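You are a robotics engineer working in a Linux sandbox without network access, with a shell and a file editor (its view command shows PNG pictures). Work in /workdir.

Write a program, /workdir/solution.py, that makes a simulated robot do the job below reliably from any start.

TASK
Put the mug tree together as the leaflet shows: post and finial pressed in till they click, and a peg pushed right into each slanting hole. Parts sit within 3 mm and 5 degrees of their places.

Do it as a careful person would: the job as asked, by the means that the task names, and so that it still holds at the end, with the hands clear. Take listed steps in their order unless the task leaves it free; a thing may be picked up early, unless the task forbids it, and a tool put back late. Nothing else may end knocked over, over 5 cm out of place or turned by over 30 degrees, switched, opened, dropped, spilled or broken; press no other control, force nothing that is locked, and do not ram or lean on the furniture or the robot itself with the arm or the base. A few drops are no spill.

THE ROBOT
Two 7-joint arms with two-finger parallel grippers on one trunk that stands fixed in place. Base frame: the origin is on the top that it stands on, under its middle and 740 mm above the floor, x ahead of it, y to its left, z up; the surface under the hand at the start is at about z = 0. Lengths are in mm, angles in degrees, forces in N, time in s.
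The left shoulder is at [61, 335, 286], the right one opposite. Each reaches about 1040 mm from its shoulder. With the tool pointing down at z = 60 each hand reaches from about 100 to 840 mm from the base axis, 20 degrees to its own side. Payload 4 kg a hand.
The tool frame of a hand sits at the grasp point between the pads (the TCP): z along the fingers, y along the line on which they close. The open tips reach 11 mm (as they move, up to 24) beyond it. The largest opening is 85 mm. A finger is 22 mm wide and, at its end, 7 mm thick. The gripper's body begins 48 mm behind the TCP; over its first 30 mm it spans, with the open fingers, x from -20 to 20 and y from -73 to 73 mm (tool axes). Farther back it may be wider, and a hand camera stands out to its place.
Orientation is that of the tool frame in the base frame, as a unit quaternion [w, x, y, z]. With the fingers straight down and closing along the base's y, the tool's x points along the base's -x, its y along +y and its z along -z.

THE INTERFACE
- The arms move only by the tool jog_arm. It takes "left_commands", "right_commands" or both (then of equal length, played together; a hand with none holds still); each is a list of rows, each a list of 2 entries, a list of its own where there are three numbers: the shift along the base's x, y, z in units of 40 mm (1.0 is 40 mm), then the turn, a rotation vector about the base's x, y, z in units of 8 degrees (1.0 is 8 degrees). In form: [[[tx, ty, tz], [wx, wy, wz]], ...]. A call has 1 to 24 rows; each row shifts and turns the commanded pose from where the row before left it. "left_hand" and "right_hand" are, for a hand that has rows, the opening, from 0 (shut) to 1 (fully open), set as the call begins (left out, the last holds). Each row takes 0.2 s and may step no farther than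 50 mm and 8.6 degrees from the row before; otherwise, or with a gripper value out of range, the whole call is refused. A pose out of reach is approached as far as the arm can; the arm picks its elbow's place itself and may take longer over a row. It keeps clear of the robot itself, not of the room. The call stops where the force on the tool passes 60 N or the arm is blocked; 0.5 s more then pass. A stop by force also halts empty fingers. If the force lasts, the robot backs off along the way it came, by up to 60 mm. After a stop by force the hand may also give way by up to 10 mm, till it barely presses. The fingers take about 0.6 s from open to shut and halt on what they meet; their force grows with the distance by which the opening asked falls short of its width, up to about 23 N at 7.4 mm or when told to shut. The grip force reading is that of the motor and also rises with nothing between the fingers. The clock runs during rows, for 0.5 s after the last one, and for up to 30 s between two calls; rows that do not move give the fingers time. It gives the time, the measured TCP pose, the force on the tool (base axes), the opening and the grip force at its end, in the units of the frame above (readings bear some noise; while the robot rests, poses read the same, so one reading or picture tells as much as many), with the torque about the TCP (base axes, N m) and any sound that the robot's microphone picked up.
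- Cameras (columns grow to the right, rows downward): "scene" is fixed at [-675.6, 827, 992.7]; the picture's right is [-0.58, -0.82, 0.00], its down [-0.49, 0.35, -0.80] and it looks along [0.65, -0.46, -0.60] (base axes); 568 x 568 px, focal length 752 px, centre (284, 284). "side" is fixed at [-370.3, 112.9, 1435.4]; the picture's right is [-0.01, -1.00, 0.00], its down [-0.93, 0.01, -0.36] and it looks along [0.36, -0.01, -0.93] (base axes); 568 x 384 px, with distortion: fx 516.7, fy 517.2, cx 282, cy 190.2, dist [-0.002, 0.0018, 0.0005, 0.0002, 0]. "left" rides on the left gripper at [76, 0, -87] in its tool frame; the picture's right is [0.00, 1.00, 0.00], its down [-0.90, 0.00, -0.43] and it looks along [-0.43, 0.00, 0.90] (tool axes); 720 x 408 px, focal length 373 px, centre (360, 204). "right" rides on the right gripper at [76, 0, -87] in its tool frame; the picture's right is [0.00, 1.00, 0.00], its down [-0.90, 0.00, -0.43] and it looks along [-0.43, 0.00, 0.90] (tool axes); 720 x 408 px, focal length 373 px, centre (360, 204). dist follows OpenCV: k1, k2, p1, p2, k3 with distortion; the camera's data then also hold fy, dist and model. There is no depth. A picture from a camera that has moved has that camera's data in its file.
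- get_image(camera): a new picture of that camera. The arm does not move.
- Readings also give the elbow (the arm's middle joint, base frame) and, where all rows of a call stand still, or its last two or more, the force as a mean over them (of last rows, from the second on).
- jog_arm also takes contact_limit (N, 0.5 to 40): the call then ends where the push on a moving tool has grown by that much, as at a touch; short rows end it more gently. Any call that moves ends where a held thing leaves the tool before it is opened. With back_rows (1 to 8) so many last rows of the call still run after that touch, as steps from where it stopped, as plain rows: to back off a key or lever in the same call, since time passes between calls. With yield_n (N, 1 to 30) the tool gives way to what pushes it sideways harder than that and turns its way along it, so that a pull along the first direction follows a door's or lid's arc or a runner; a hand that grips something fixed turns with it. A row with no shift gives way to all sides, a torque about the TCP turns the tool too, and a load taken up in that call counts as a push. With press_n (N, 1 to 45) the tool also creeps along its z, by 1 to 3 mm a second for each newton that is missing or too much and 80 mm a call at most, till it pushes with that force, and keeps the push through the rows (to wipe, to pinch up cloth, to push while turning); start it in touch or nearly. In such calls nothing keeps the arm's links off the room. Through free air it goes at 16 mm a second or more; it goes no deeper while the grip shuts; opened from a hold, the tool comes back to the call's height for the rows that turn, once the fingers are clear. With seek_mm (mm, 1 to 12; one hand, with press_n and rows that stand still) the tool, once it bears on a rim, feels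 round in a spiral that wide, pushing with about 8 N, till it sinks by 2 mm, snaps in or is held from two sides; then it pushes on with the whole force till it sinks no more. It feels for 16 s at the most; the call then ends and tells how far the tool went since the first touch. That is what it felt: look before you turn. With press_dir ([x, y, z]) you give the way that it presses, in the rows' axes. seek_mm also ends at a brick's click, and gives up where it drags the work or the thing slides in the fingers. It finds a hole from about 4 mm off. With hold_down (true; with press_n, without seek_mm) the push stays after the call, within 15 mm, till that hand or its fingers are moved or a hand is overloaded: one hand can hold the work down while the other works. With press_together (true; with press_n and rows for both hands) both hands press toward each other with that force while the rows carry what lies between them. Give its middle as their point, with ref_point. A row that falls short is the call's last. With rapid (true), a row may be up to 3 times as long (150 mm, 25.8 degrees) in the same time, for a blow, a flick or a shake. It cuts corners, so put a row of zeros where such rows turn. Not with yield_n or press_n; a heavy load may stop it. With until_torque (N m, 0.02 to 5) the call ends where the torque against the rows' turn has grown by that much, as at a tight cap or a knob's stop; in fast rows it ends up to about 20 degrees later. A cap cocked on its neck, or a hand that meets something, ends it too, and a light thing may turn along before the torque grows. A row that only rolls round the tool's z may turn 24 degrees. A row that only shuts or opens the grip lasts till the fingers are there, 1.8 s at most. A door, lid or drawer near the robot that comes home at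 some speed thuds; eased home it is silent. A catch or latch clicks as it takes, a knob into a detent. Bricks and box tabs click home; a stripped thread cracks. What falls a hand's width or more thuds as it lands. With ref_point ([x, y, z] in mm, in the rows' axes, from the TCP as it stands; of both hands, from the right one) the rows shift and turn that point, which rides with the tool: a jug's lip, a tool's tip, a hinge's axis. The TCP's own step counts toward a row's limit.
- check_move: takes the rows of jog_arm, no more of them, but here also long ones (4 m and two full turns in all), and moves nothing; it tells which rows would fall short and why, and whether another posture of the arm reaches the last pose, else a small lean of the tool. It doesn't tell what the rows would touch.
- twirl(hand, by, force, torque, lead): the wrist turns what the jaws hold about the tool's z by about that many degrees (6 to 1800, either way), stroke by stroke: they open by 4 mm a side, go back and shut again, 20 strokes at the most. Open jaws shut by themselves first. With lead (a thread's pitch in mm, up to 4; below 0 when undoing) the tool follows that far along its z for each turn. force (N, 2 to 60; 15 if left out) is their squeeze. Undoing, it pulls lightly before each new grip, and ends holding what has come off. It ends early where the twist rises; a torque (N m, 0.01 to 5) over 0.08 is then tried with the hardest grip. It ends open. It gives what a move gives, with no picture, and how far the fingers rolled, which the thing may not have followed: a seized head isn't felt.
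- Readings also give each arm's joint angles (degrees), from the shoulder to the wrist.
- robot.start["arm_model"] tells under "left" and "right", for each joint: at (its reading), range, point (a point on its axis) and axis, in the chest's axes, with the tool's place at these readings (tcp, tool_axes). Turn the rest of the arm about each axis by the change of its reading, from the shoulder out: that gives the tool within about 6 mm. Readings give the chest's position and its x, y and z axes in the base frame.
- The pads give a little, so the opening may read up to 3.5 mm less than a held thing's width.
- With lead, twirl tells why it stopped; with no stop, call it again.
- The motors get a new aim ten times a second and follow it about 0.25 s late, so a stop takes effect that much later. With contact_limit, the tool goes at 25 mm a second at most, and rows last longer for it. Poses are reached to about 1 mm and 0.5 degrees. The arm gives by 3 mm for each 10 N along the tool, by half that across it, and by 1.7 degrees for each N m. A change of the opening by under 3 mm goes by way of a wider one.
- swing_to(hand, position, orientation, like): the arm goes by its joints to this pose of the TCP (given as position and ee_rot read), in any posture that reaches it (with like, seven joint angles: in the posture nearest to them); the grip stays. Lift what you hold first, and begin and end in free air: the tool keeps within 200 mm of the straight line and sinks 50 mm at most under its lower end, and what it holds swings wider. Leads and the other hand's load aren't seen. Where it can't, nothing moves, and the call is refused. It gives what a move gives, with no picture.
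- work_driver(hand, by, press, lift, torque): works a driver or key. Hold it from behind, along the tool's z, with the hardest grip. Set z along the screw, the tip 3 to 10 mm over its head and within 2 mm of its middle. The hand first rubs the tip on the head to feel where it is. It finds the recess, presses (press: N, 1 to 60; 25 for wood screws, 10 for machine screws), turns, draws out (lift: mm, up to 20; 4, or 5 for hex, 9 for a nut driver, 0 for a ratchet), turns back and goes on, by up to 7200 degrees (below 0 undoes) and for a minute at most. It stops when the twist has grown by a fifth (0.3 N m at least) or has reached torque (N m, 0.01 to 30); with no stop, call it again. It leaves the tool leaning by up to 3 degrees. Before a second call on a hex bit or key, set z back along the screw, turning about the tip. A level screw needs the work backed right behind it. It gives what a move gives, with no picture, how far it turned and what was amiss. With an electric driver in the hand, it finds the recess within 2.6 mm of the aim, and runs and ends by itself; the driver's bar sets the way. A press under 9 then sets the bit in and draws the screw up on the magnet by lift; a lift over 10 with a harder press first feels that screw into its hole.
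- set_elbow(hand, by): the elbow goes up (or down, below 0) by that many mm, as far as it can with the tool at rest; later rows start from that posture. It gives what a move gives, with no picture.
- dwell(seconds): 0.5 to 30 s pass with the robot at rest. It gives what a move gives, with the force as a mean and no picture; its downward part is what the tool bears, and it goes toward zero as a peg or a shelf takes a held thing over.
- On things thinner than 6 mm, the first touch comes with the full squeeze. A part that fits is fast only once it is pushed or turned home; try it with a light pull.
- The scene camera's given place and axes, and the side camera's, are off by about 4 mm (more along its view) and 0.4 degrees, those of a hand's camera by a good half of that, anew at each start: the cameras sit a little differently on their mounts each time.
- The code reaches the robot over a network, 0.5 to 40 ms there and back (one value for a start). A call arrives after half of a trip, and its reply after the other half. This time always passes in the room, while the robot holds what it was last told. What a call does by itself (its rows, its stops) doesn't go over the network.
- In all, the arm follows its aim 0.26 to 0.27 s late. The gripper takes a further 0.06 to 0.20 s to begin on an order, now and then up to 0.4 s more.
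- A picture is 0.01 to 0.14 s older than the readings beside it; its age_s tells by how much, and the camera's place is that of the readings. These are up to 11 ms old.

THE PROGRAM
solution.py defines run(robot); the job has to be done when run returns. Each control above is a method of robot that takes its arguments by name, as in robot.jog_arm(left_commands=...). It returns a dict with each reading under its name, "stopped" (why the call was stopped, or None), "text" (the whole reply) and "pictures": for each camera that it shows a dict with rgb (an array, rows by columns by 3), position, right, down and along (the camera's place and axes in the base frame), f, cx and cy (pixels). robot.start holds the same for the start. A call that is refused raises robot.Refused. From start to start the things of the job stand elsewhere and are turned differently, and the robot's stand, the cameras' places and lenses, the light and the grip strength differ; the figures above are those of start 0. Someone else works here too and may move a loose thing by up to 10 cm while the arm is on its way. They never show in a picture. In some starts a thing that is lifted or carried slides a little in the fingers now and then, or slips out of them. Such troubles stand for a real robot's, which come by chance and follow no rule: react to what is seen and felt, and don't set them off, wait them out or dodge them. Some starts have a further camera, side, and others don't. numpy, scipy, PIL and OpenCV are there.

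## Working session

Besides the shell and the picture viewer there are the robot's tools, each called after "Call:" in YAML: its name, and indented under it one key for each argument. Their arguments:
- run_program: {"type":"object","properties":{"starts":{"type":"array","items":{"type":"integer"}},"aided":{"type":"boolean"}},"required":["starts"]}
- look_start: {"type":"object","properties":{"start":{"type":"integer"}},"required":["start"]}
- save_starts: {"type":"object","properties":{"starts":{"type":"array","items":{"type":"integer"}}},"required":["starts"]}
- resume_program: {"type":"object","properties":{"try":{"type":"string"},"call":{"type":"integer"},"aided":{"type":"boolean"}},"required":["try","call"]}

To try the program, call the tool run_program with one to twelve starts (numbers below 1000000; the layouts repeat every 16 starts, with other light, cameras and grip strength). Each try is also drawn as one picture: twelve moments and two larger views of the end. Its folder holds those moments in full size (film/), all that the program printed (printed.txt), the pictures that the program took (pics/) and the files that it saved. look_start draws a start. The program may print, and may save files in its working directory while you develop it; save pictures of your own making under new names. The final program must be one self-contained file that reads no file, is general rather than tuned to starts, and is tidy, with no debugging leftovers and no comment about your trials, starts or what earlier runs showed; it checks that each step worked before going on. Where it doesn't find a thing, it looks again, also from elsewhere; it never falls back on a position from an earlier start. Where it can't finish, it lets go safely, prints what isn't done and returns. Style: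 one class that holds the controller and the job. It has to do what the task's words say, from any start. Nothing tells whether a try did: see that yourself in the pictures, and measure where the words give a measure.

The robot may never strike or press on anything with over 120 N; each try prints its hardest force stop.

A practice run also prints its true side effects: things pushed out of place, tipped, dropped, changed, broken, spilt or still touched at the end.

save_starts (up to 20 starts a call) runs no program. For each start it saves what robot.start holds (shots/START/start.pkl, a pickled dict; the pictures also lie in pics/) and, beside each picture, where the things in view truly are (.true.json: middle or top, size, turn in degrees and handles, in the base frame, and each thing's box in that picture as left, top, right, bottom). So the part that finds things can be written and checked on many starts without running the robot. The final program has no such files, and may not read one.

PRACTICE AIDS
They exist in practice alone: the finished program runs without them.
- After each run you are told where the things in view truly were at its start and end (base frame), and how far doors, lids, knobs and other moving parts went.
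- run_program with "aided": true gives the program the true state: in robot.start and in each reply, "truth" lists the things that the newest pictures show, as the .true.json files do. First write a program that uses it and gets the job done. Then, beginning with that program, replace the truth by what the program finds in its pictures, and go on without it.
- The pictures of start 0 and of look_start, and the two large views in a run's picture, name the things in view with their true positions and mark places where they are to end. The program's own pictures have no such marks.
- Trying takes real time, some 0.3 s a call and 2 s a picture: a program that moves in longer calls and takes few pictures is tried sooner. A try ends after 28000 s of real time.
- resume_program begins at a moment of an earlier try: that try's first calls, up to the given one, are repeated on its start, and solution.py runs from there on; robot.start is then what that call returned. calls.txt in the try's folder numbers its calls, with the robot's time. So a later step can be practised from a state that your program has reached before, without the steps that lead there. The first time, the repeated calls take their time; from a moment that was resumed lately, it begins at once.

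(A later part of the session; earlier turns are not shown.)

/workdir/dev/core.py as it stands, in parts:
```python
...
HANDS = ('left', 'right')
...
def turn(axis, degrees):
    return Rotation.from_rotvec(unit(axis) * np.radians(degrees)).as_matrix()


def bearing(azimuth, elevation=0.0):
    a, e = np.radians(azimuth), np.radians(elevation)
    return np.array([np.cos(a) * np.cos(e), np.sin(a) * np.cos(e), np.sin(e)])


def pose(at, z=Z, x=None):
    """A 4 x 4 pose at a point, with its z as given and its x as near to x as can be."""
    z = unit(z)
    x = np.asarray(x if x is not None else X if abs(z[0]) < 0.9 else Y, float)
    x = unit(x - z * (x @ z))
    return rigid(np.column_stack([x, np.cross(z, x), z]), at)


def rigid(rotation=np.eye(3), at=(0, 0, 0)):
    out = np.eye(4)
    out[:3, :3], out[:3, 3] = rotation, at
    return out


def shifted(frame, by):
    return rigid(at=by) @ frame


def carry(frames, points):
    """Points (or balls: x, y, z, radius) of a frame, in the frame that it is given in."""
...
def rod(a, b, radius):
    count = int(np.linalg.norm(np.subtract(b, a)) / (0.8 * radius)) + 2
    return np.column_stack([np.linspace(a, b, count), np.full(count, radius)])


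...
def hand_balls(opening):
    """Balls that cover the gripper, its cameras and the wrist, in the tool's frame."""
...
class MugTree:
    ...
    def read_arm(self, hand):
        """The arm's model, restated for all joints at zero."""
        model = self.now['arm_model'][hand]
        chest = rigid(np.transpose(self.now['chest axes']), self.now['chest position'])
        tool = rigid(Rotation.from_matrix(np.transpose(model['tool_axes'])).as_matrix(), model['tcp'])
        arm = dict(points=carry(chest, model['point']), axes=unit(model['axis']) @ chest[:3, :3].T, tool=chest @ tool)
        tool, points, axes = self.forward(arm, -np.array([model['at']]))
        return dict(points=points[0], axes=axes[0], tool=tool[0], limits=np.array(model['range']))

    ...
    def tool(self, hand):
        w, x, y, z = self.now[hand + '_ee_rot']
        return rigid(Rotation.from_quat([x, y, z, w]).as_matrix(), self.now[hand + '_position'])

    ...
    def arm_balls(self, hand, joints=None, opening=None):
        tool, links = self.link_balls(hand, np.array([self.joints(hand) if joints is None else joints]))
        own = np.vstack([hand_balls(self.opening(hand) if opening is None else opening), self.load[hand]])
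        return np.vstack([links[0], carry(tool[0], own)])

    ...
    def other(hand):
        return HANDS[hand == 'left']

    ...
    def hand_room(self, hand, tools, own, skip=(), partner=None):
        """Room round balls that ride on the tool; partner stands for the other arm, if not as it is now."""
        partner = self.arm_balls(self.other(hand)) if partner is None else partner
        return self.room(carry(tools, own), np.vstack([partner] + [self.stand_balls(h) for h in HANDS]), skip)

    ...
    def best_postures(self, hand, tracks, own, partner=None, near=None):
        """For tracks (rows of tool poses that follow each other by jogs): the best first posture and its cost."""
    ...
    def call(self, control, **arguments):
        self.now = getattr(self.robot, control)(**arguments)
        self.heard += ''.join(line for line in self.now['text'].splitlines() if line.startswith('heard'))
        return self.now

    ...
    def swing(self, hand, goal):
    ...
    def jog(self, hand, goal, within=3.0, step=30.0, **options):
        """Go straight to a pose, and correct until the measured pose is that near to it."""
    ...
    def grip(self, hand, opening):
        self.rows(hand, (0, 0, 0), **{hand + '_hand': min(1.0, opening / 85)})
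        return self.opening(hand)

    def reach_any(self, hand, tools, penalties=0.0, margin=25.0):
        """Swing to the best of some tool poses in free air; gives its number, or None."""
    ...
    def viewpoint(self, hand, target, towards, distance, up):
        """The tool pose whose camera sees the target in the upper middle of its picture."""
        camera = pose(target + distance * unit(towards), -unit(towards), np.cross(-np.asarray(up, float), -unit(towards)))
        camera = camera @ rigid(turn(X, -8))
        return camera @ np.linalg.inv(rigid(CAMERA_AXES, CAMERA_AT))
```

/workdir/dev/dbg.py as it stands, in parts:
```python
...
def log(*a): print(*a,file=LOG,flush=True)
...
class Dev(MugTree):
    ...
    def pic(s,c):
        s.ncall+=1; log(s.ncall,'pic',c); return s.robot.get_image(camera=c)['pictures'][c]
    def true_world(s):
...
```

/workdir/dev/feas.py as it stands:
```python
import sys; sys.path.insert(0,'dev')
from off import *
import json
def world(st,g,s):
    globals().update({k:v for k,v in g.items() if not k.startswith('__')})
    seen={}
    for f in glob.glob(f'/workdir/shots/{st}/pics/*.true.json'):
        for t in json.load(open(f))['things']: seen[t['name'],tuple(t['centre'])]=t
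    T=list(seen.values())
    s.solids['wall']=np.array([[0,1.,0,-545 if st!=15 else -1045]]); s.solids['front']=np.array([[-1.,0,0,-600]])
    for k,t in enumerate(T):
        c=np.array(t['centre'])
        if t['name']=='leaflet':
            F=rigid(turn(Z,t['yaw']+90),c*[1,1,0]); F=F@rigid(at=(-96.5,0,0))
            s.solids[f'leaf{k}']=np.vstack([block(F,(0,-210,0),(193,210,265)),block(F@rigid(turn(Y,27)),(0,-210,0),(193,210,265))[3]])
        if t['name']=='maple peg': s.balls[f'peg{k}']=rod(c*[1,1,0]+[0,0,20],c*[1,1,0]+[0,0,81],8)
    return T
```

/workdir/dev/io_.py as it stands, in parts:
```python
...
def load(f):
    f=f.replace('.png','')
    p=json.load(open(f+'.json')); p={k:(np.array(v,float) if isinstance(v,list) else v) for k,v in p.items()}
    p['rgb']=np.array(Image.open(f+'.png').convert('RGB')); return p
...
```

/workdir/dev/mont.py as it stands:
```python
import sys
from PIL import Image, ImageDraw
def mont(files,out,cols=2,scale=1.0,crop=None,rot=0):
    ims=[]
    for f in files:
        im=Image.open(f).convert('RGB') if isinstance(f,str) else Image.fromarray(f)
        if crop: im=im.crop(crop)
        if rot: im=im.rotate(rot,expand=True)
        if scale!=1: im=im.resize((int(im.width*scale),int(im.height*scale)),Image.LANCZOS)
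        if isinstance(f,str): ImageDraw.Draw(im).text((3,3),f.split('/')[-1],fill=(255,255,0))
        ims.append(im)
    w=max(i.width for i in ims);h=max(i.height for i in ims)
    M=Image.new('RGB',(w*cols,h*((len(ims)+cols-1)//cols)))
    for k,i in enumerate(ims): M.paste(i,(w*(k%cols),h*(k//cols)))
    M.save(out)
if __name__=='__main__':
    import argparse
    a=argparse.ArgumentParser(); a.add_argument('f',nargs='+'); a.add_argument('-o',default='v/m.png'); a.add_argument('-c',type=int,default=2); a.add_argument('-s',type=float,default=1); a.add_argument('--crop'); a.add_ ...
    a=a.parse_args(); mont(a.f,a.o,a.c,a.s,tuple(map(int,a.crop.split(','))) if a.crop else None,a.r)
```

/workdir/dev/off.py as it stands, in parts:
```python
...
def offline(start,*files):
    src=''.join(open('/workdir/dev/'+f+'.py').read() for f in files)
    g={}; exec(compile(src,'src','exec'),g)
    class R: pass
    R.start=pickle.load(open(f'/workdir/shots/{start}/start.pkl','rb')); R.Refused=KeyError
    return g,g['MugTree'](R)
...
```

```bash
cd /workdir && cat > t10.py <<'EOF'
import sys; sys.path.insert(0,'dev')
import feas; from off import *
for st in map(int,sys.argv[1:]):
    g,s=offline(st,'core'); globals().update({k:v for k,v in g.items() if not k.startswith('__')}); T=feas.world(st,g,s)
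    foot=np.array([t for t in T if 'foot' in t['name']][0]['centre'])*[1,1,0]
    s.balls['tree']=rod(foot+[0,0,20],foot+[0,0,230],20)
    s.balls['foot']=np.vstack([np.append(foot+r*bearing(a)+[0,0,8],14) for a in range(0,360,20) for r in (30,52)])
    far=np.array([[0,0,5000,1.]])
    print('layout',st,'foot',foot[:2]); AZ=range(-135,136,15)
    print('            ',' '.join('%4d'%a for a in AZ))
    for h in HANDS:
        o=s.other(h)
        hs=np.array([pose(foot+[0,0,235],-Z,bearing(p)) for p in range(0,360,15)])
        q,c=s.best_postures(o,hs[:,None],hand_balls(27),far)
        print(' holder',o,''.join('x' if np.isfinite(v) else '.' for v in c))
        for z in (96,206):
            line=[]
            for A in AZ:
                res=''
                for b in (0,15,30,45):
                    n=0
                    for dp in (90,270):
                        k=((A+dp)%360)//15
                        if not np.isfinite(c[k]): continue
                        partner=s.arm_balls(o,q[k],27)
                        S=pose(foot+[0,0,z]+19*bearing(A)-14*bearing(A,30),bearing(A,30),Z)
                        at=np.array([S@rigid(turn(Z,p)@turn(X,180)@turn(Y,-b),(0,0,76)) for p in range(0,360,20)])
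                        tr=np.stack([shifted(at,45*bearing(A,30)),at,at@rigid(at=(0,0,-45))],1); own=hand_balls(25)
                        cl=s.hand_room(h,tr,own,(),partner).min(1)>8
                        if cl.any(): n=max(n,np.isfinite(s.best_postures(h,tr[cl],own,partner)[1]).sum())
                    res+=str(min(n,9)) if n else '.'
                line.append(res)
            print('  %5s %3d  '%(h,z),' '.join(line))
EOF
(python3 t10.py 0 9 15 > /tmp/a.txt & python3 t10.py 10 11 3 > /tmp/b.txt; wait); cat /tmp/a.txt /tmp/b.txt
```

```text
layout 0 foot [175.  17.]
             -135 -120 -105  -90  -75  -60  -45  -30  -15    0   15   30   45   60   75   90  105  120  135
 holder right xxxxxxxxxxxxxxxxxxxxxxxx
   left  96   941. .32. ..12 ..12 ..22 ..41 ..31 .332 .242 ..43 ..45 .262 .842 9632 .541 ..52 ...1 ...1 ....
   left 206   .3.. ..21 ...2 .... .... .... .... ..1. .311 .521 .842 9942 9951 9952 .861 ..44 ...1 ..1. ..12
 holder left xxxxxxxxxxxxxxxxxxxxxxxx
  right  96   ..1. .... .... ..44 .672 9951 .962 .574 .254 ..43 ..42 .131 ..21 ..21 ..11 ...1 ...5 ..3. .61.
  right 206   .2.. ..1. ..11 ..34 .862 9963 9961 9951 .842 .521 .211 ..1. .... .... .... .... ...1 ..31 .521
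layout 9 foot [128.  35.]
             -135 -120 -105  -90  -75  -60  -45  -30  -15    0   15   30   45   60   75   90  105  120  135
 holder right xxxxxxxxxxxxxxxxxxxxxxxx
   left  96   .... .... ...1 ..22 ..32 .241 .331 .442 .253 ..44 .253 .441 .621 .341 ..32 ...2 .... .... .21.
   left 206   .1.. .... ..1. .... .... ...1 ..21 .431 .731 9941 9942 996. 9951 9941 .252 ..13 ...1 ..21 .532
 holder left xxxxxxxxxxxxxxxxxxxxxxxx
  right  96   .... .... .... ...6 ..83 .961 9952 .782 .266 ..43 .243 .231 ..31 ..31 ..22 ...2 ...4 ..3. .5..
  right 206   .1.. .... ..1. ..23 .555 9973 9963 9981 9943 9832 .631 ..31 ..21 ...1 .... .... ...1 ..11 .211
layout 15 foot [ 205. -441.]
             -135 -120 -105  -90  -75  -60  -45  -30  -15    0   15   30   45   60   75   90  105  120  135
 holder right xxxxxxxxxxxxxxxxxxxxxxxx
   left  96   .... .... .... .... .... .... .... .... .... .... ..12 ..43 .653 997. 994. 9752 .543 ...2 ....
   left 206   .... .... .... .... .... .... .... .... .... ...1 ..21 .532 9944 9954 9993 9974 ..55 ...2 ....
 holder left ........................
  right  96   .... .... .... .... .... .... .... .... .... .... .... .... .... .... .... .... .... .... ....
  right 206   .... .... .... .... .... .... .... .... .... .... .... .... .... .... .... .... .... .... ....
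layout 10 foot [254.  19.]
             -135 -120 -105  -90  -75  -60  -45  -30  -15    0   15   30   45   60   75   90  105  120  135
 holder right xxxxxxxxxxxxxxxxxxxxxxxx
   left  96   .631 ..42 ..14 ...1 ..11 ..32 ..22 ..12 ...1 ..13 ..43 .244 .473 .941 9642 .552 ..32 .... ...1
   left 206   .831 ..43 ...2 .... .... .... .... .... .... .... ..11 .432 9851 9941 9961 .862 ..34 ...1 ..2.
 holder left xxxxxxxxxxxxxxxxxxxxxxxx
  right  96   ..1. ...2 ..26 .471 9961 9972 .673 ..44 ...3 ..12 ..21 ..11 ..22 ...2 ..11 ...1 ..11 ..33 .632
  right 206   ..1. ..21 ..33 .755 9962 9952 9973 .433 ..11 .... .... .... .... .... .... .... ...1 ..23 .662
layout 11 foot [144.  45.]
             -135 -120 -105  -90  -75  -60  -45  -30  -15    0   15   30   45   60   75   90  105  120  135
 holder right xxxxxxxxxxxxxxxxxxxxxxxx
   left  96   .... .... ...2 ..22 ..33 .152 .442 .653 .663 .564 .574 .782 9942 9842 ..42 ...3 .... ...2 ..2.
   left 206   .1.. .... ..1. ...1 .... ..11 ..21 .321 .621 9941 9942 9961 9951 9941 .552 ..23 .... ..12 .232
 holder left xxxxxxxxxxxxxxxxxxxxxxxx
  right  96   .... .... .... ...6 .284 9982 9973 9995 .786 .554 .453 .342 ..32 ..22 ...2 ...1 ...4 ..41 .73.
  right 206   .1.. .... ..11 ..23 .755 9973 9983 9982 9953 9832 .521 ..21 ...1 .... .... .... .... ..22 .221
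layout 3 foot [202.  56.]
             -135 -120 -105  -90  -75  -60  -45  -30  -15    0   15   30   45   60   75   90  105  120  135
 holder right xxxxxxxxxxxxxxxxxxxxxxxx
   left  96   932. .22. ..32 .114 ..22 ..52 ..42 .332 ..43 ..53 .254 .463 .841 9731 .532 ..42 ...3 .... ...1
   left 206   .5.. .22. ..21 .... .... .... .... ..1. ..1. ..11 .441 .942 9961 9951 9952 .253 ..13 ...1 ..32
 holder left xxxxxxxxxxxxxxxxxxxxxxxx
  right  96   ..1. .... ...5 ..76 .882 9962 9994 .485 ..54 ..43 .131 ..31 ..21 ...1 ...1 ...1 .... ..25 .561
  right 206   .3.. ..1. ..12 .444 9965 9982 9972 .964 .433 ..11 ..1. ..1. .... .... .... .... .... ...2 .442
```

```bash
cd /workdir && cat > dev/e3.py <<'EOF'
def grasp(s_,phi,b): return rigid(turn(Z,phi)@turn(X,180)@turn(Y,-b),(0,0,s_))
def options(s,h,tr,own,skip=(),margin=6,partner=None):
    cl=np.flatnonzero(s.hand_room(h,tr,own,skip,partner).min(1)>margin)
    q,c=s.best_postures(h,tr[cl],own,partner); k=np.argmin(c); log('options',len(cl),np.isfinite(c).sum(),c[k])
    return cl[k],q[k]
def run(robot):
    s=Dev(robot)
    robot.start['truth']=TRUTH; s.true_world(); s.balls.pop('post',None)
    foot=np.array([175,16.5,0]); s.balls['post']=rod(foot+[0,0,20],foot+[0,0,230],20)
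    s.reach_any('right',[pose([300,-250,400],-Z,-X)])
    pegs=[n for n in s.balls if n.startswith('peg')]
    log({n:s.balls[n][0] for n in pegs})
    n=max(pegs,key=lambda n:np.linalg.norm(s.balls[n][0,:2]-[61,335]))
    F=rigid(at=s.balls[n][0,:3]); b=BETA
    s.grip('left',34)
    G=np.array([grasp(76,p,b) for p in range(0,360,10)]); at=F@G
    tr_=np.stack([at@rigid(at=(0,0,-60)),at,shifted(at,(0,0,90))],1)
    k,q=options(s,'left',tr_,hand_balls(34),(n,)); s.swing('left',q); s.pic('left')
    s.jog('left',at[k],0.7,10); s.pic('left'); s.grip('left',0); s.pic('left'); del s.balls[n]
    s.jog('left',shifted(at[k],(0,0,30)),3,4); s.jog('left',tr_[k,2]); s.pic('left'); log(tr(s.now,'peg'))
    s.load['left']=carry(np.linalg.inv(G[k]),rod((0,0,5),(0,0,82),8))
    s.reach_any('left',[pose([270,130,380],bearing(-90,-e),Z) for e in (0,10,20,30)],np.arange(4.))
    c=carry(s.tool('left'),[0,0,30.])
    for az in (-20,20):
        k=s.reach_any('right',[s.viewpoint('right',c,bearing(az+a,e),d,up) for a in (0,-10) for e in (0,15,30) for d in (170,) for up in (Z,-Z,Y,-Y)],0,10)
        log('view',k); s.call('dwell',seconds=0.5); s.pic('right'); log(tr(s.now,'peg'))
    s.pic('left')
    s.reach_any('left',[pose([260,200,380],bearing(-90,-e),Z) for e in (20,30,45)])
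    A=40; hs=np.array([pose(foot+[0,0,235],-Z,bearing(A+p)) for p in (-90,)]); tr_=np.stack([shifted(hs,(0,0,60)),hs],1)
    s.grip('right',55); k,q=options(s,'right',tr_,hand_balls(55),('post',)); s.swing('right',q); s.pic('right')
    s.jog('right',hs[k],0.7,10); s.grip('right',0); s.pic('right')
    S=pose(foot+[0,0,151]+19*bearing(A),bearing(A,30),Z)
    at=np.array([S@grasp(76,p,b) for p in range(0,360,10)]); u=bearing(A,30)
    tr_=np.stack([shifted(at,30*u),shifted(at,-14*u)],1)
    k,q=options(s,'left',tr_,hand_balls(25)); s.swing('left',q); s.jog('left',tr_[k,0],0.4)
    s.call('dwell',seconds=0.5); s.pic('left'); s.pic('right'); log(tr(s.now))
    s.jog('left',shifted(at[k],8*u),0.4,10); s.call('dwell',seconds=0.5); s.pic('left'); s.pic('right'); log(tr(s.now))
EOF
python3 - <<'EOF'
import json,glob
seen={}
for f in glob.glob('/workdir/shots/0/pics/*.true.json'):
    for t in json.load(open(f))['things']: seen[t['name'],tuple(t['centre'])]={k:t[k] for k in('name','centre','yaw','tilt')}
open('/workdir/dev/truth0.py','w').write('TRUTH='+repr(list(seen.values()))+'\nBETA=0\n')
print([v for v in seen.values() if 'ma' in v['name'] or 'board' in v['name']])
EOF
cat > mk.sh <<'EOF'
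#!/bin/bash
cat dev/core.py dev/dbg.py $(for f in "$@"; do echo dev/$f.py; done) > solution.py; python3 -m py_compile solution.py
EOF
./mk.sh truth0 e3; sed -i "s/self.now\['arm_model'\]/self.robot.start['arm_model']/" solution.py; ls runs
```

```text
[{'name': 'maple peg', 'centre': [3.0, 221.0, 45.0], 'yaw': -81.0, 'tilt': 0}, {'name': 'maple peg', 'centre': [11.0, 167.0, 45.0], 'yaw': -81.0, 'tilt': 0}, {'name': 'maple peg', 'centre': [57.0, 229.0, 45.0], 'yaw': -81.0, 'tilt': 0}, {'name': 'maple peg', 'centre': [65.0, 176.0, 45.0], 'yaw': -81.0, 'tilt': 0}, {'name': 'maple peg', 'centre': [111.0, 238.0, 45.0], 'yaw': -81.0, 'tilt': 0}, {'name': 'maple peg', 'centre': [120.0, 184.0, 45.0], 'yaw': -81.0, 'tilt': 0}, {'name': 'maple finial', 'centre': [0.0, -144.0, 24.0], 'yaw': -46.0, 'tilt': 0}, {'name': 'right peg board', 'centre': [183.0, 420.0, 20.0], 'yaw': -90.0, 'tilt': 0}]
002_start0
003_start9
004_start0
005_start0
006_start0
007_start0
008_start16
008_start31
009_start17
009_start18
009_start19
009_start21
009_start22
009_start25
009_start30
009_start47
```

Call:
resume_program:
  try: "007_start0"
  call: 17
  aided: true

```text
start 0: the program ran to its end; ended at 132 s after 60 calls; force stops 0; side effects: mt post is still touched; picture: runs/010_start0/film.png
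truly, at the start (base frame, mm): mug tree foot middle [175.0, 17.0, 11.0], turned 95.0 degrees; maple peg middle [3.0, 221.0, 45.0], turned -81.0 degrees; maple peg middle [11.0, 167.0, 45.0], turned -81.0 degrees; maple peg middle [57.0, 229.0, 45.0], turned -81.0 degrees; maple peg middle [65.0, 176.0, 45.0], turned -81.0 degrees; maple peg middle [111.0, 238.0, 45.0], turned -81.0 degrees; maple peg middle [120.0, 184.0, 45.0], turned -81.0 degrees; mug tree post middle [232.0, -262.0, 120.0], turned 161.0 degrees; maple finial middle [0.0, -144.0, 24.0], turned -46.0 degrees; leaflet middle [447.0, 570.0, 133.0], turned -90.0 degrees; leaflet middle [427.0, -17.0, 133.0], turned -83.0 degrees; yellow pen blank middle [255.0, 420.0, 40.0], turned -90.0 degrees; end bushing middle [207.0, 420.0, 27.0], turned -90.0 degrees; purple pen blank middle [255.0, 720.0, 44.0], turned -90.0 degrees; right peg board middle [183.0, 420.0, 20.0], turned -90.0 degrees; black spacer middle [159.0, 420.0, 25.0], turned -90.0 degrees
truly, at the end (base frame, mm): mug tree foot middle [175.0, 16.0, 11.0], turned 96.0 degrees; maple peg middle [3.0, 221.0, 45.0], turned -81.0 degrees; maple peg middle [11.0, 167.0, 45.0], turned -81.0 degrees; maple peg middle [57.0, 229.0, 45.0], turned -81.0 degrees; maple peg middle [65.0, 176.0, 45.0], turned -81.0 degrees; maple peg middle [111.0, 238.0, 45.0], turned -81.0 degrees; maple peg middle [120.0, 184.0, 45.0], turned -81.0 degrees; mug tree post middle [175.0, 16.0, 126.0], turned 160.0 degrees; maple finial middle [0.0, -144.0, 24.0], turned -46.0 degrees; leaflet middle [427.0, -17.0, 133.0], turned -83.0 degrees; post board middle [128.0, -130.0, 9.0], turned -90.0 degrees; dowel board middle [61.0, 202.0, 9.0], turned -81.0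 degrees; knurled mandrel nut middle [198.0, 345.0, 8.0], turned -90.0 degrees; yellow pen blank middle [255.0, 420.0, 40.0], turned -90.0 degrees; end bushing middle [207.0, 420.0, 27.0], turned -90.0 degrees; black spacer middle [159.0, 420.0, 25.0], turned -90.0 degrees
```

```bash
cd /workdir && cut -c1-260 runs/010_start0/log.txt | head -70; ls runs/010_start0/pics/*.png; python3 dev/mont.py $(ls runs/010_start0/pics/*.png | grep -v 000_) -c 3 -s 0.85
```

```text
1 swing_to right {} t=26.0 [275.7, -107.1, 342.0] F [0.2, 0.9, -0.3] o 85.2 q [-12, 11, -66, 95, 6, 85, 126] dq [ 0.64 -0.3   0.75  0.05 -0.15 -0.09  0.23] 
2 swing_to right {} t=29.9 [300.3, -249.7, 400.0] F [0.0, 0.3, -0.2] o 85.2 q [-83, 17, -122, 96, 15, 93, 141] dq [ 7.28  2.61  2.7  -0.1   2.59  0.82 -4.53] 
{'peg1': array([  3., 221.,   0.,   8.]), 'peg2': array([ 11., 167.,   0.,   8.]), 'peg3': array([ 57., 229.,   0.,   8.]), 'peg4': array([ 65., 176.,   0.,   8.]), 'peg5': array([111., 238.,   0.,   8.]), 'peg6': array([120., 184.,   0.,   8.])}
3 jog_arm left {'left_hand': 0.4} t=31.2 [478.3, 505.3, 283.5] F [0.5, 0.3, -0.1] o 33.5 q [10, 26, 51, 86, -20, 78, -138]  
options 32 0 inf
4 swing_to left {} t=34.5 [476.8, 778.2, 841.3] F [-0.2, 0.3, 0.1] o 33.5 q [-4, 5, 44, 57, 10, 34, -111] dq [ 1.5   0.03  1.68  0.12  0.08 -0.11 -0.42] 
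5 swing_to left {} t=38.0 [435.7, 487.3, 1185.5] F [0.3, 0.0, -0.2] o 33.5 q [2, 2, 26, 28, 5, 17, -56] dq [ 4.9  -0.08  5.39  0.21 -0.41  0.1  -0.11] 
6 swing_to left {} t=41.7 [60.6, 328.9, 1330.4] F [-0.3, 0.3, -0.3] o 33.5 q [5, -1, 4, 2, 10, -1, -9] dq [ 5.1 -1.   4.   2.2 10.2 -1.  -8.9] 
7 pic left
8 jog_arm left {} t=47.1 [50.8, 297.9, 1092.8] F [0.5, 0.2, 0.5] o 33.5 q [-5, -50, -3, 77, -4, 8, 0]  
9 jog_arm left {} t=52.6 [40.8, 266.2, 854.8] F [0.4, 0.8, -0.6] o 33.5 q [-7, -69, -5, 84, -4, 53, -4]  
10 jog_arm left {} t=57.9 [30.9, 235.4, 617.1] F [0.5, -0.2, -0.1] o 33.5 q [-7, -77, -9, 90, -7, 88, -8]  
11 jog_arm left {} t=63.3 [20.0, 204.2, 379.5] F [0.1, 0.0, -0.2] o 33.5 q [-9, -82, -17, 111, -17, 105, -12]  
12 jog_arm left {} t=68.6 [11.8, 173.0, 141.6] F [0.1, 0.2, 0.5] o 33.5 q [-21, -83, -37, 144, -40, 102, -2]  
13 jog_arm left {} t=69.6 [11.1, 170.9, 129.9] F [0.1, 0.0, 0.9] o 33.5 q [-14, -73, -50, 145, -45, 89, -13]  ['left hand out of reach, approached as far as the arm can: row 2 (row 2: joint 4 at its end (1 is at the shoulder); short by 8.0 mm and 1.0 degrees)'
14 jog_arm left {} t=70.3 [11.2, 171.2, 128.4] F [-1.4, 1.0, -1.0] o 33.5 q [-9, -67, -54, 145, -46, 82, -19]  ['left hand out of reach, approached as far as the arm can: row 1 (row 1: joint 4 at its end (1 is at the shoulder); short by 8.0 mm and 1.0 degrees)
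15 jog_arm left {} t=71.1 [10.7, 170.3, 127.7] F [1.0, 0.4, -0.2] o 33.5 q [-6, -62, -59, 145, -47, 76, -24]  ['left hand out of reach, approached as far as the arm can: row 1 (row 1: joint 4 at its end (1 is at the shoulder); short by 8.0 mm and 1.0 degrees)'
16 jog_arm left {} t=71.8 [10.8, 170.4, 127.1] F [-1.5, 1.3, 1.1] o 33.5 q [-3, -56, -64, 145, -46, 69, -30]  ['left hand out of reach, approached as far as the arm can: row 1 (row 1: joint 4 at its end (1 is at the shoulder); short by 8.0 mm and 1.0 degrees)'
17 pic left
18 jog_arm left {'left_hand': 0.0} t=73.0 [10.9, 170.3, 127.1] F [0.7, -0.4, -0.1] o 0.0 q [-3, -56, -64, 145, -46, 69, -30]  
19 pic left
20 jog_arm left {} t=74.4 [9.8, 167.6, 124.8] F [-0.5, 0.3, 0.9] o 0.0 q [3, -24, -88, 145, -29, 41, -67]  ['left hand out of reach, approached as far as the arm can: row 3 (row 3: joint 4 at its end (1 is at the shoulder); short by 5.0 mm and 1.0 degrees)']
21 jog_arm left {} t=75.4 [9.8, 165.5, 122.6] F [-0.6, -1.4, -0.2] o 0.0 q [1, -25, -88, 145, -32, 41, -62]  ['left hand out of reach, approached as far as the arm can: row 2 (row 2: joint 4 at its end (1 is at the shoulder); short by 3.0 mm and 1.0 degrees)']
22 jog_arm left {} t=76.5 [8.1, 162.6, 119.9] F [-0.4, -0.6, -0.6] o 0.0 q [-3, -27, -88, 145, -35, 43, -57]  ['left hand out of reach, approached as far as the arm can: row 3 (row 3: joint 4 at its end (1 is at the shoulder); short by 5.0 mm and 1.0 degrees)'
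23 jog_arm left {} t=77.2 [8.9, 162.0, 118.8] F [-0.1, -0.3, -0.1] o 0.0 q [-4, -28, -88, 145, -37, 43, -55]  ['left hand out of reach, approached as far as the arm can: row 1 (row 1: joint 4 at its end (1 is at the shoulder); short by 3.0 mm and 1.0 degrees)'
24 jog_arm left {} t=78.2 [9.3, 167.6, 166.5] F [-0.5, -0.7, -0.9] o 0.0 q [15, -25, -64, 142, -28, 54, -59]  
25 pic left
[(' peg', [3.0, 221.0, 45.0], -81.0, 0), (' peg', [11.0, 167.0, 45.0], -81.0, 0), (' peg', [57.0, 229.0, 45.0], -81.0, 0), (' peg', [65.0, 176.0, 45.0], -81.0, 0), (' peg', [111.0, 238.0, 45.0], -81.0, 0), (' peg', [120.0, 184.0, 45.0], -81.0, 0)]
26 swing_to left {} t=82.2 [81.0, 41.2, 329.1] F [0.9, 0.4, 0.3] o 0.0 q [36, -39, -52, 129, 2, 42, -55] dq [-0.74 -0.44  0.16 -0.17 -1.32  0.2   1.74] 
27 swing_to left {} t=85.8 [369.0, -7.1, 314.9] F [0.6, -0.2, -0.2] o 0.0 q [-8, -3, -46, 135, 59, -15, -41] dq [ 7.15  0.33  6.49  0.03 -0.41  0.76  0.22] 
28 swing_to left {} t=89.5 [270.1, 130.1, 380.7] F [-0.1, 0.2, 0.5] o 0.0 q [-67, 30, -52, 142, 116, -75, -26] dq [ 0.34 -0.59  0.81  0.02 -0.11 -0.68  0.2 ] 
29 swing_to right {} t=92.0 [273.1, -129.0, 401.9] F [-0.1, 0.4, -0.6] o 85.2 q [-52, 14, -95, 91, -3, 90, 110] dq [ 0.59  1.36 -1.24  0.01  1.29 -0.29 -2.06] 
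30 swing_to right {} t=96.0 [301.7, 30.4, 401.3] F [-0.4, 0.0, 0.1] o 85.2 q [-11, 32, -47, 91, -43, 81, 45] dq [-0.41  0.47 -0.89 -0.02  0.4  -0.3  -0.1 ] 
view 22
31 dwell right {'seconds': 0.5} t=97.0 [301.5, 30.3, 401.5] F [0.4, 0.3, 0.1] o 85.2 q [-11, 32, -47, 91, -43, 81, 45]  
32 pic right
[(' peg', [3.0, 221.0, 45.0], -81.0, 0), (' peg', [11.0, 167.0, 45.0], -81.0, 0), (' peg', [57.0, 229.0, 45.0], -81.0, 0), (' peg', [65.0, 176.0, 45.0], -81.0, 0), (' peg', [111.0, 238.0, 45.0], -81.0, 0), (' peg', [120.0, 184.0, 45.0], -81.0, 0)]
view None
33 dwell right {'seconds': 0.5} t=98.0 [301.5, 30.3, 401.5] F [0.1, -0.6, 0.2] o 85.2 q [-11, 32, -47, 91, -43, 81, 45]  
34 pic right
[(' peg', [3.0, 221.0, 45.0], -81.0, 0), (' peg', [11.0, 167.0, 45.0], -81.0, 0), (' peg', [57.0, 229.0, 45.0], -81.0, 0), (' peg', [65.0, 176.0, 45.0], -81.0, 0), (' peg', [111.0, 238.0, 45.0], -81.0, 0), (' peg', [120.0, 184.0, 45.0], -81.0, 0)]
35 pic left
36 swing_to left {} t=101.2 [260.2, 200.0, 379.7] F [0.4, 0.2, -0.6] o 0.0 q [-120, 18, -100, 124, 141, -82, -60] dq [ 0.79  0.98 -0.24  0.    0.46  0.97 -0.77] 
37 jog_arm right {'right_hand': 0.65} t=102.3 [301.5, 30.3, 401.4] F [0.3, -0.2, 0.3] o 55.5 q [-11, 32, -47, 91, -43, 81, 45]  
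options 1 1 0.6895700731052528
38 swing_to right {} t=108.3 [224.3, 30.4, 314.6] F [0.1, 0.3, 0.2] o 55.5 q [36, 16, -17, 92, -18, 78, -50] dq [-1.29  0.1  -1.61  0.15  0.28 -0.33 -0.12] 
39 swing_to right {} t=112.6 [175.0, 16.4, 294.7] F [0.5, -1.0, 0.0] o 55.5 q [68, 9, -4, 99, 1, 72, -122] dq [-3.38  0.19 -4.08 -0.14  0.71  0.06 -1.  ] 
40 pic right
41 jog_arm right {} t=114.4 [174.9, 16.7, 235.9] F [0.0, 0.1, -0.1] o 55.5 q [68, 13, -4, 106, 1, 61, -123]  
42 jog_arm right {} t=115.2 [175.2, 16.7, 234.4] F [0.4, -0.8, 0.3] o 55.5 q [68, 13, -4, 106, 1, 61, -123]  
43 jog_arm right {'right_hand': 0.0} t=116.1 [175.0, 16.2, 234.2] F [-0.7, -0.6, -0.2] o 37.6 q [68, 12, -4, 107, 1, 60, -123]  
44 pic right
options 25 25 1.6626686557354808
45 swing_to left {} t=119.9 [283.2, 163.5, 341.7] F [0.4, -0.6, 0.8] o 0.0 q [-53, 26, -47, 118, 139, -84, -60] dq [ 1.83 -1.    2.93  0.09 -0.7  -1.16  1.28] 
46 swing_to left {} t=123.5 [260.1, 87.7, 204.1] F [-0.2, 0.1, 0.2] o 0.0 q [10, 36, 0, 113, 138, -82, -63] dq [-0.04  0.1   0.16  0.08 -0.09 -0.12  0.35] 
47 jog_arm left {} t=124.2 [260.2, 87.7, 204.0] F [0.6, 0.5, -0.1] o 0.0 q [10, 36, 0, 112, 138, -82, -64]  
48 jog_arm left {} t=124.9 [259.2, 88.3, 203.9] F [-0.5, -1.1, 0.2] o 0.0 q [10, 36, 0, 113, 138, -82, -63]  
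49 jog_arm left {} t=125.7 [260.1, 86.9, 203.9] F [0.8, -0.7, 0.1] o 0.0 q [10, 36, 0, 112, 138, -83, -64]  
50 jog_arm left {} t=126.4 [260.1, 87.9, 203.7] F [0.6, -0.2, 0.8] o 0.0 q [10, 36, 0, 113, 138, -82, -63]  
51 dwell right {'seconds': 0.5} t=127.4 [175.1, 16.3, 234.2] F [-0.5, 0.1, 0.1] o 37.6 q [68, 12, -4, 107, 1, 60, -123]  
52 pic left
53 pic right
[('foot', [175.0, 16.0, 11.0], 96.0, 0), (' peg', [3.0, 221.0, 45.0], -81.0, 0), (' peg', [11.0, 167.0, 45.0], -81.0, 0), (' peg', [57.0, 229.0, 45.0], -81.0, 0), (' peg', [65.0, 176.0, 45.0], -81.0, 0), (' peg', [111.0, 238.0, 45.0], -81.0, 0), (' peg', [120.
54 jog_arm left {} t=128.6 [244.3, 75.9, 193.8] F [0.3, -0.8, -0.2] o 0.0 q [11, 36, -1, 115, 136, -79, -63]  
55 jog_arm left {} t=129.3 [245.3, 75.4, 192.6] F [0.3, 0.5, 0.0] o 0.0 q [11, 37, -1, 115, 136, -79, -63]  
56 jog_arm left {} t=130.1 [245.1, 75.4, 193.5] F [-0.8, 0.9, 0.0] o 0.0 q [11, 36, -1, 115, 136, -79, -63]  
57 jog_arm left {} t=130.8 [245.7, 76.2, 192.4] F [-0.7, 0.0, 0.6] o 0.0 q [11, 36, 0, 115, 136, -79, -63]  
58 dwell right {'seconds': 0.5} t=131.8 [175.1, 16.3, 234.2] F [0.0, 0.4, 0.4] o 37.6 q [68, 12, -4, 107, 1, 60, -123]  
59 pic left
60 pic right
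runs/010_start0/pics/031_left.png
runs/010_start0/pics/046_left.png
runs/010_start0/pics/048_left.png
runs/010_start0/pics/055_left.png
runs/010_start0/pics/065_right.png
runs/010_start0/pics/067_right.png
runs/010_start0/pics/068_left.png
runs/010_start0/pics/075_right.png
runs/010_start0/pics/080_right.png
runs/010_start0/pics/089_left.png
runs/010_start0/pics/090_right.png
runs/010_start0/pics/097_left.png
runs/010_start0/pics/098_right.png
```

View /workdir/v/m.png

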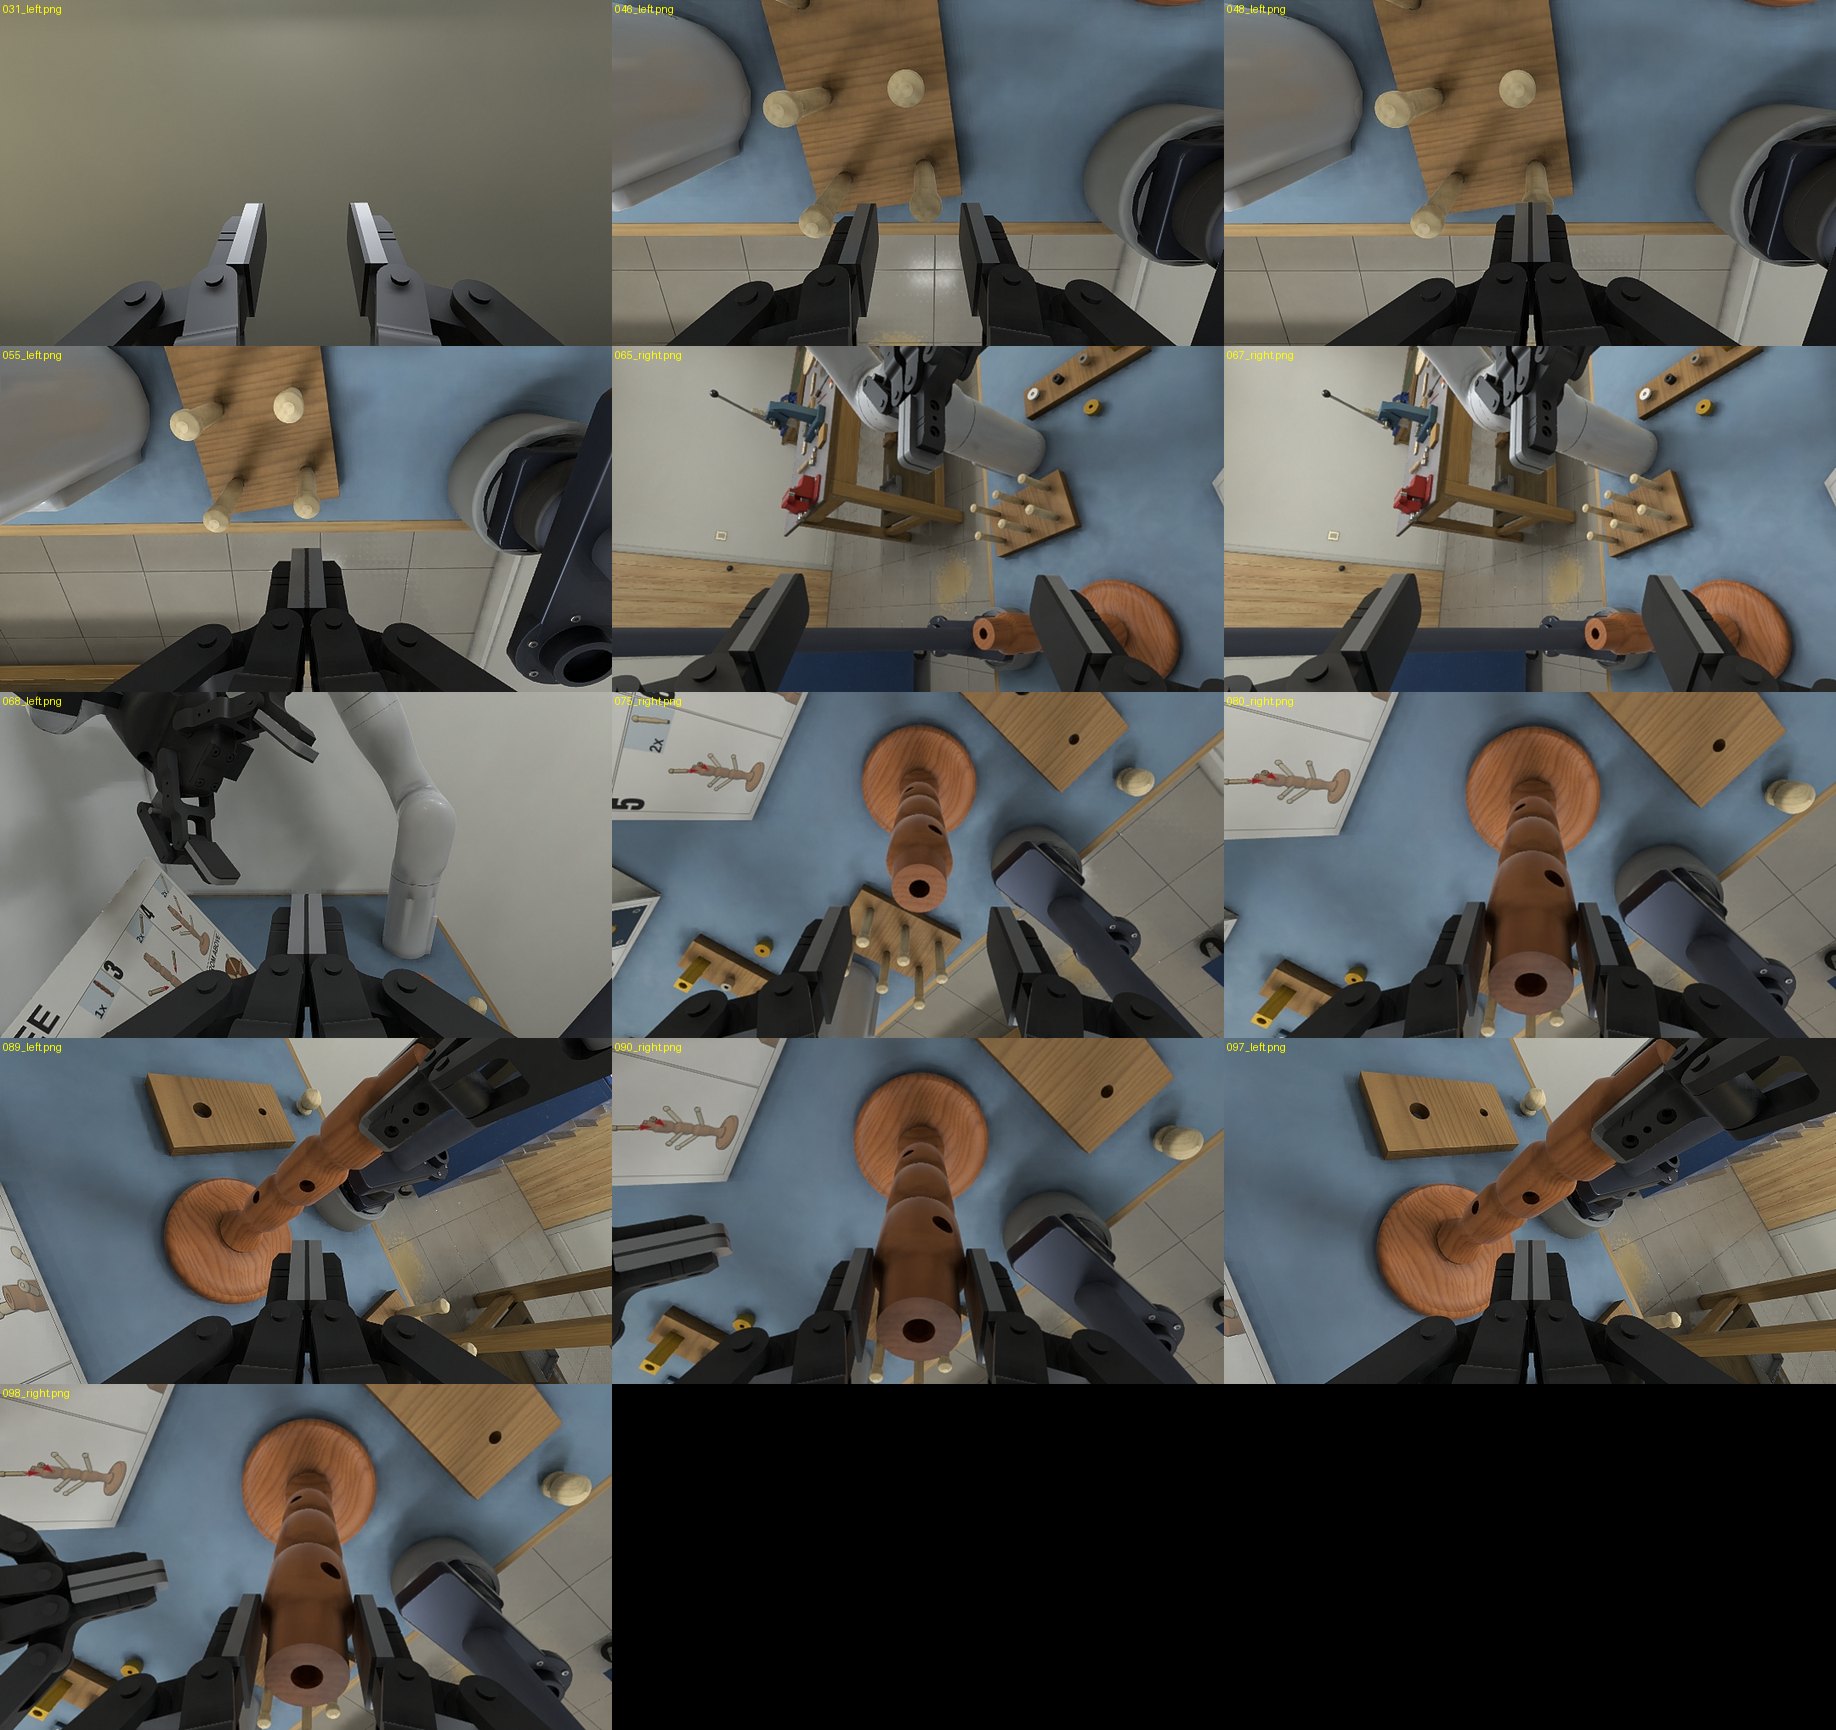

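```bash
cd /workdir && python3 - <<'EOF'
s=open('dev/e3.py').read()
s=s.replace("    return cl[k],q[k]","    assert np.isfinite(c[k]); return cl[k],q[k]")
s=s.replace("[0,0,235]","[0,0,244]").replace("b=BETA","b=30").replace("n=max(pegs,key=lambda n:np.linalg.norm(s.balls[n][0,:2]-[61,335]))","n='peg6'")
s=s.replace("c=carry(s.tool('left'),[0,0,30.])","c=carry(s.tool('left'),[20,0,35.])").replace("for az in (-20,20):","for az in (-10,):").replace("0.4)","1.0)").replace("0.4,10","1.0,10")
open('dev/e3.py','w').write(s)
s=open('dev/core.py').read()
s=s.replace("self.now['arm_model']","self.robot.start['arm_model']")
open('dev/core.py','w').write(s)
EOF
./mk.sh truth0 e3
```

```text
(no output)
```

Call:
resume_program:
  try: "007_start0"
  call: 17
  aided: true

```text
start 0: the program ran to its end; ended at 93 s after 39 calls; force stops 0; side effects: mt post is still touched; mt peg5 is still touched; picture: runs/011_start0/film.png
truly, at the start (base frame, mm): mug tree foot middle [175.0, 17.0, 11.0], turned 95.0 degrees; maple peg middle [3.0, 221.0, 45.0], turned -81.0 degrees; maple peg middle [11.0, 167.0, 45.0], turned -81.0 degrees; maple peg middle [57.0, 229.0, 45.0], turned -81.0 degrees; maple peg middle [65.0, 176.0, 45.0], turned -81.0 degrees; maple peg middle [111.0, 238.0, 45.0], turned -81.0 degrees; maple peg middle [120.0, 184.0, 45.0], turned -81.0 degrees; mug tree post middle [232.0, -262.0, 120.0], turned 161.0 degrees; maple finial middle [0.0, -144.0, 24.0], turned -46.0 degrees; leaflet middle [447.0, 570.0, 133.0], turned -90.0 degrees; leaflet middle [427.0, -17.0, 133.0], turned -83.0 degrees; yellow pen blank middle [255.0, 420.0, 40.0], turned -90.0 degrees; end bushing middle [207.0, 420.0, 27.0], turned -90.0 degrees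; purple pen blank middle [255.0, 720.0, 44.0], turned -90.0 degrees; right peg board middle [183.0, 420.0, 20.0], turned -90.0 degrees; black spacer middle [159.0, 420.0, 25.0], turned -90.0 degrees
truly, at the end (base frame, mm): mug tree foot middle [175.0, 16.0, 11.0], turned 95.0 degrees; maple peg middle [3.0, 221.0, 45.0], turned -81.0 degrees; maple peg middle [11.0, 167.0, 45.0], turned -81.0 degrees; maple peg middle [57.0, 229.0, 45.0], turned -81.0 degrees; maple peg middle [65.0, 176.0, 45.0], turned -81.0 degrees; maple peg middle [111.0, 238.0, 45.0], turned -81.0 degrees; maple peg middle [224.0, 59.0, 177.0], turned -162.0 degrees; mug tree post middle [175.0, 16.0, 126.0], turned 160.0 degrees; maple finial middle [0.0, -144.0, 24.0], turned -46.0 degrees; leaflet middle [427.0, -17.0, 133.0], turned -83.0 degrees; post board middle [128.0, -130.0, 9.0], turned -90.0 degrees; dowel board middle [61.0, 202.0, 9.0], turned -81.0 degrees; knurled mandrel nut middle [198.0, 345.0, 8.0], turned -90.0 degrees; yellow pen blank middle [255.0, 420.0, 40.0], turned -90.0 degrees; end bushing middle [207.0, 420.0, 27.0], turned -90.0 degrees; black spacer middle [159.0, 420.0, 25.0], turned -90.0 degrees
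```

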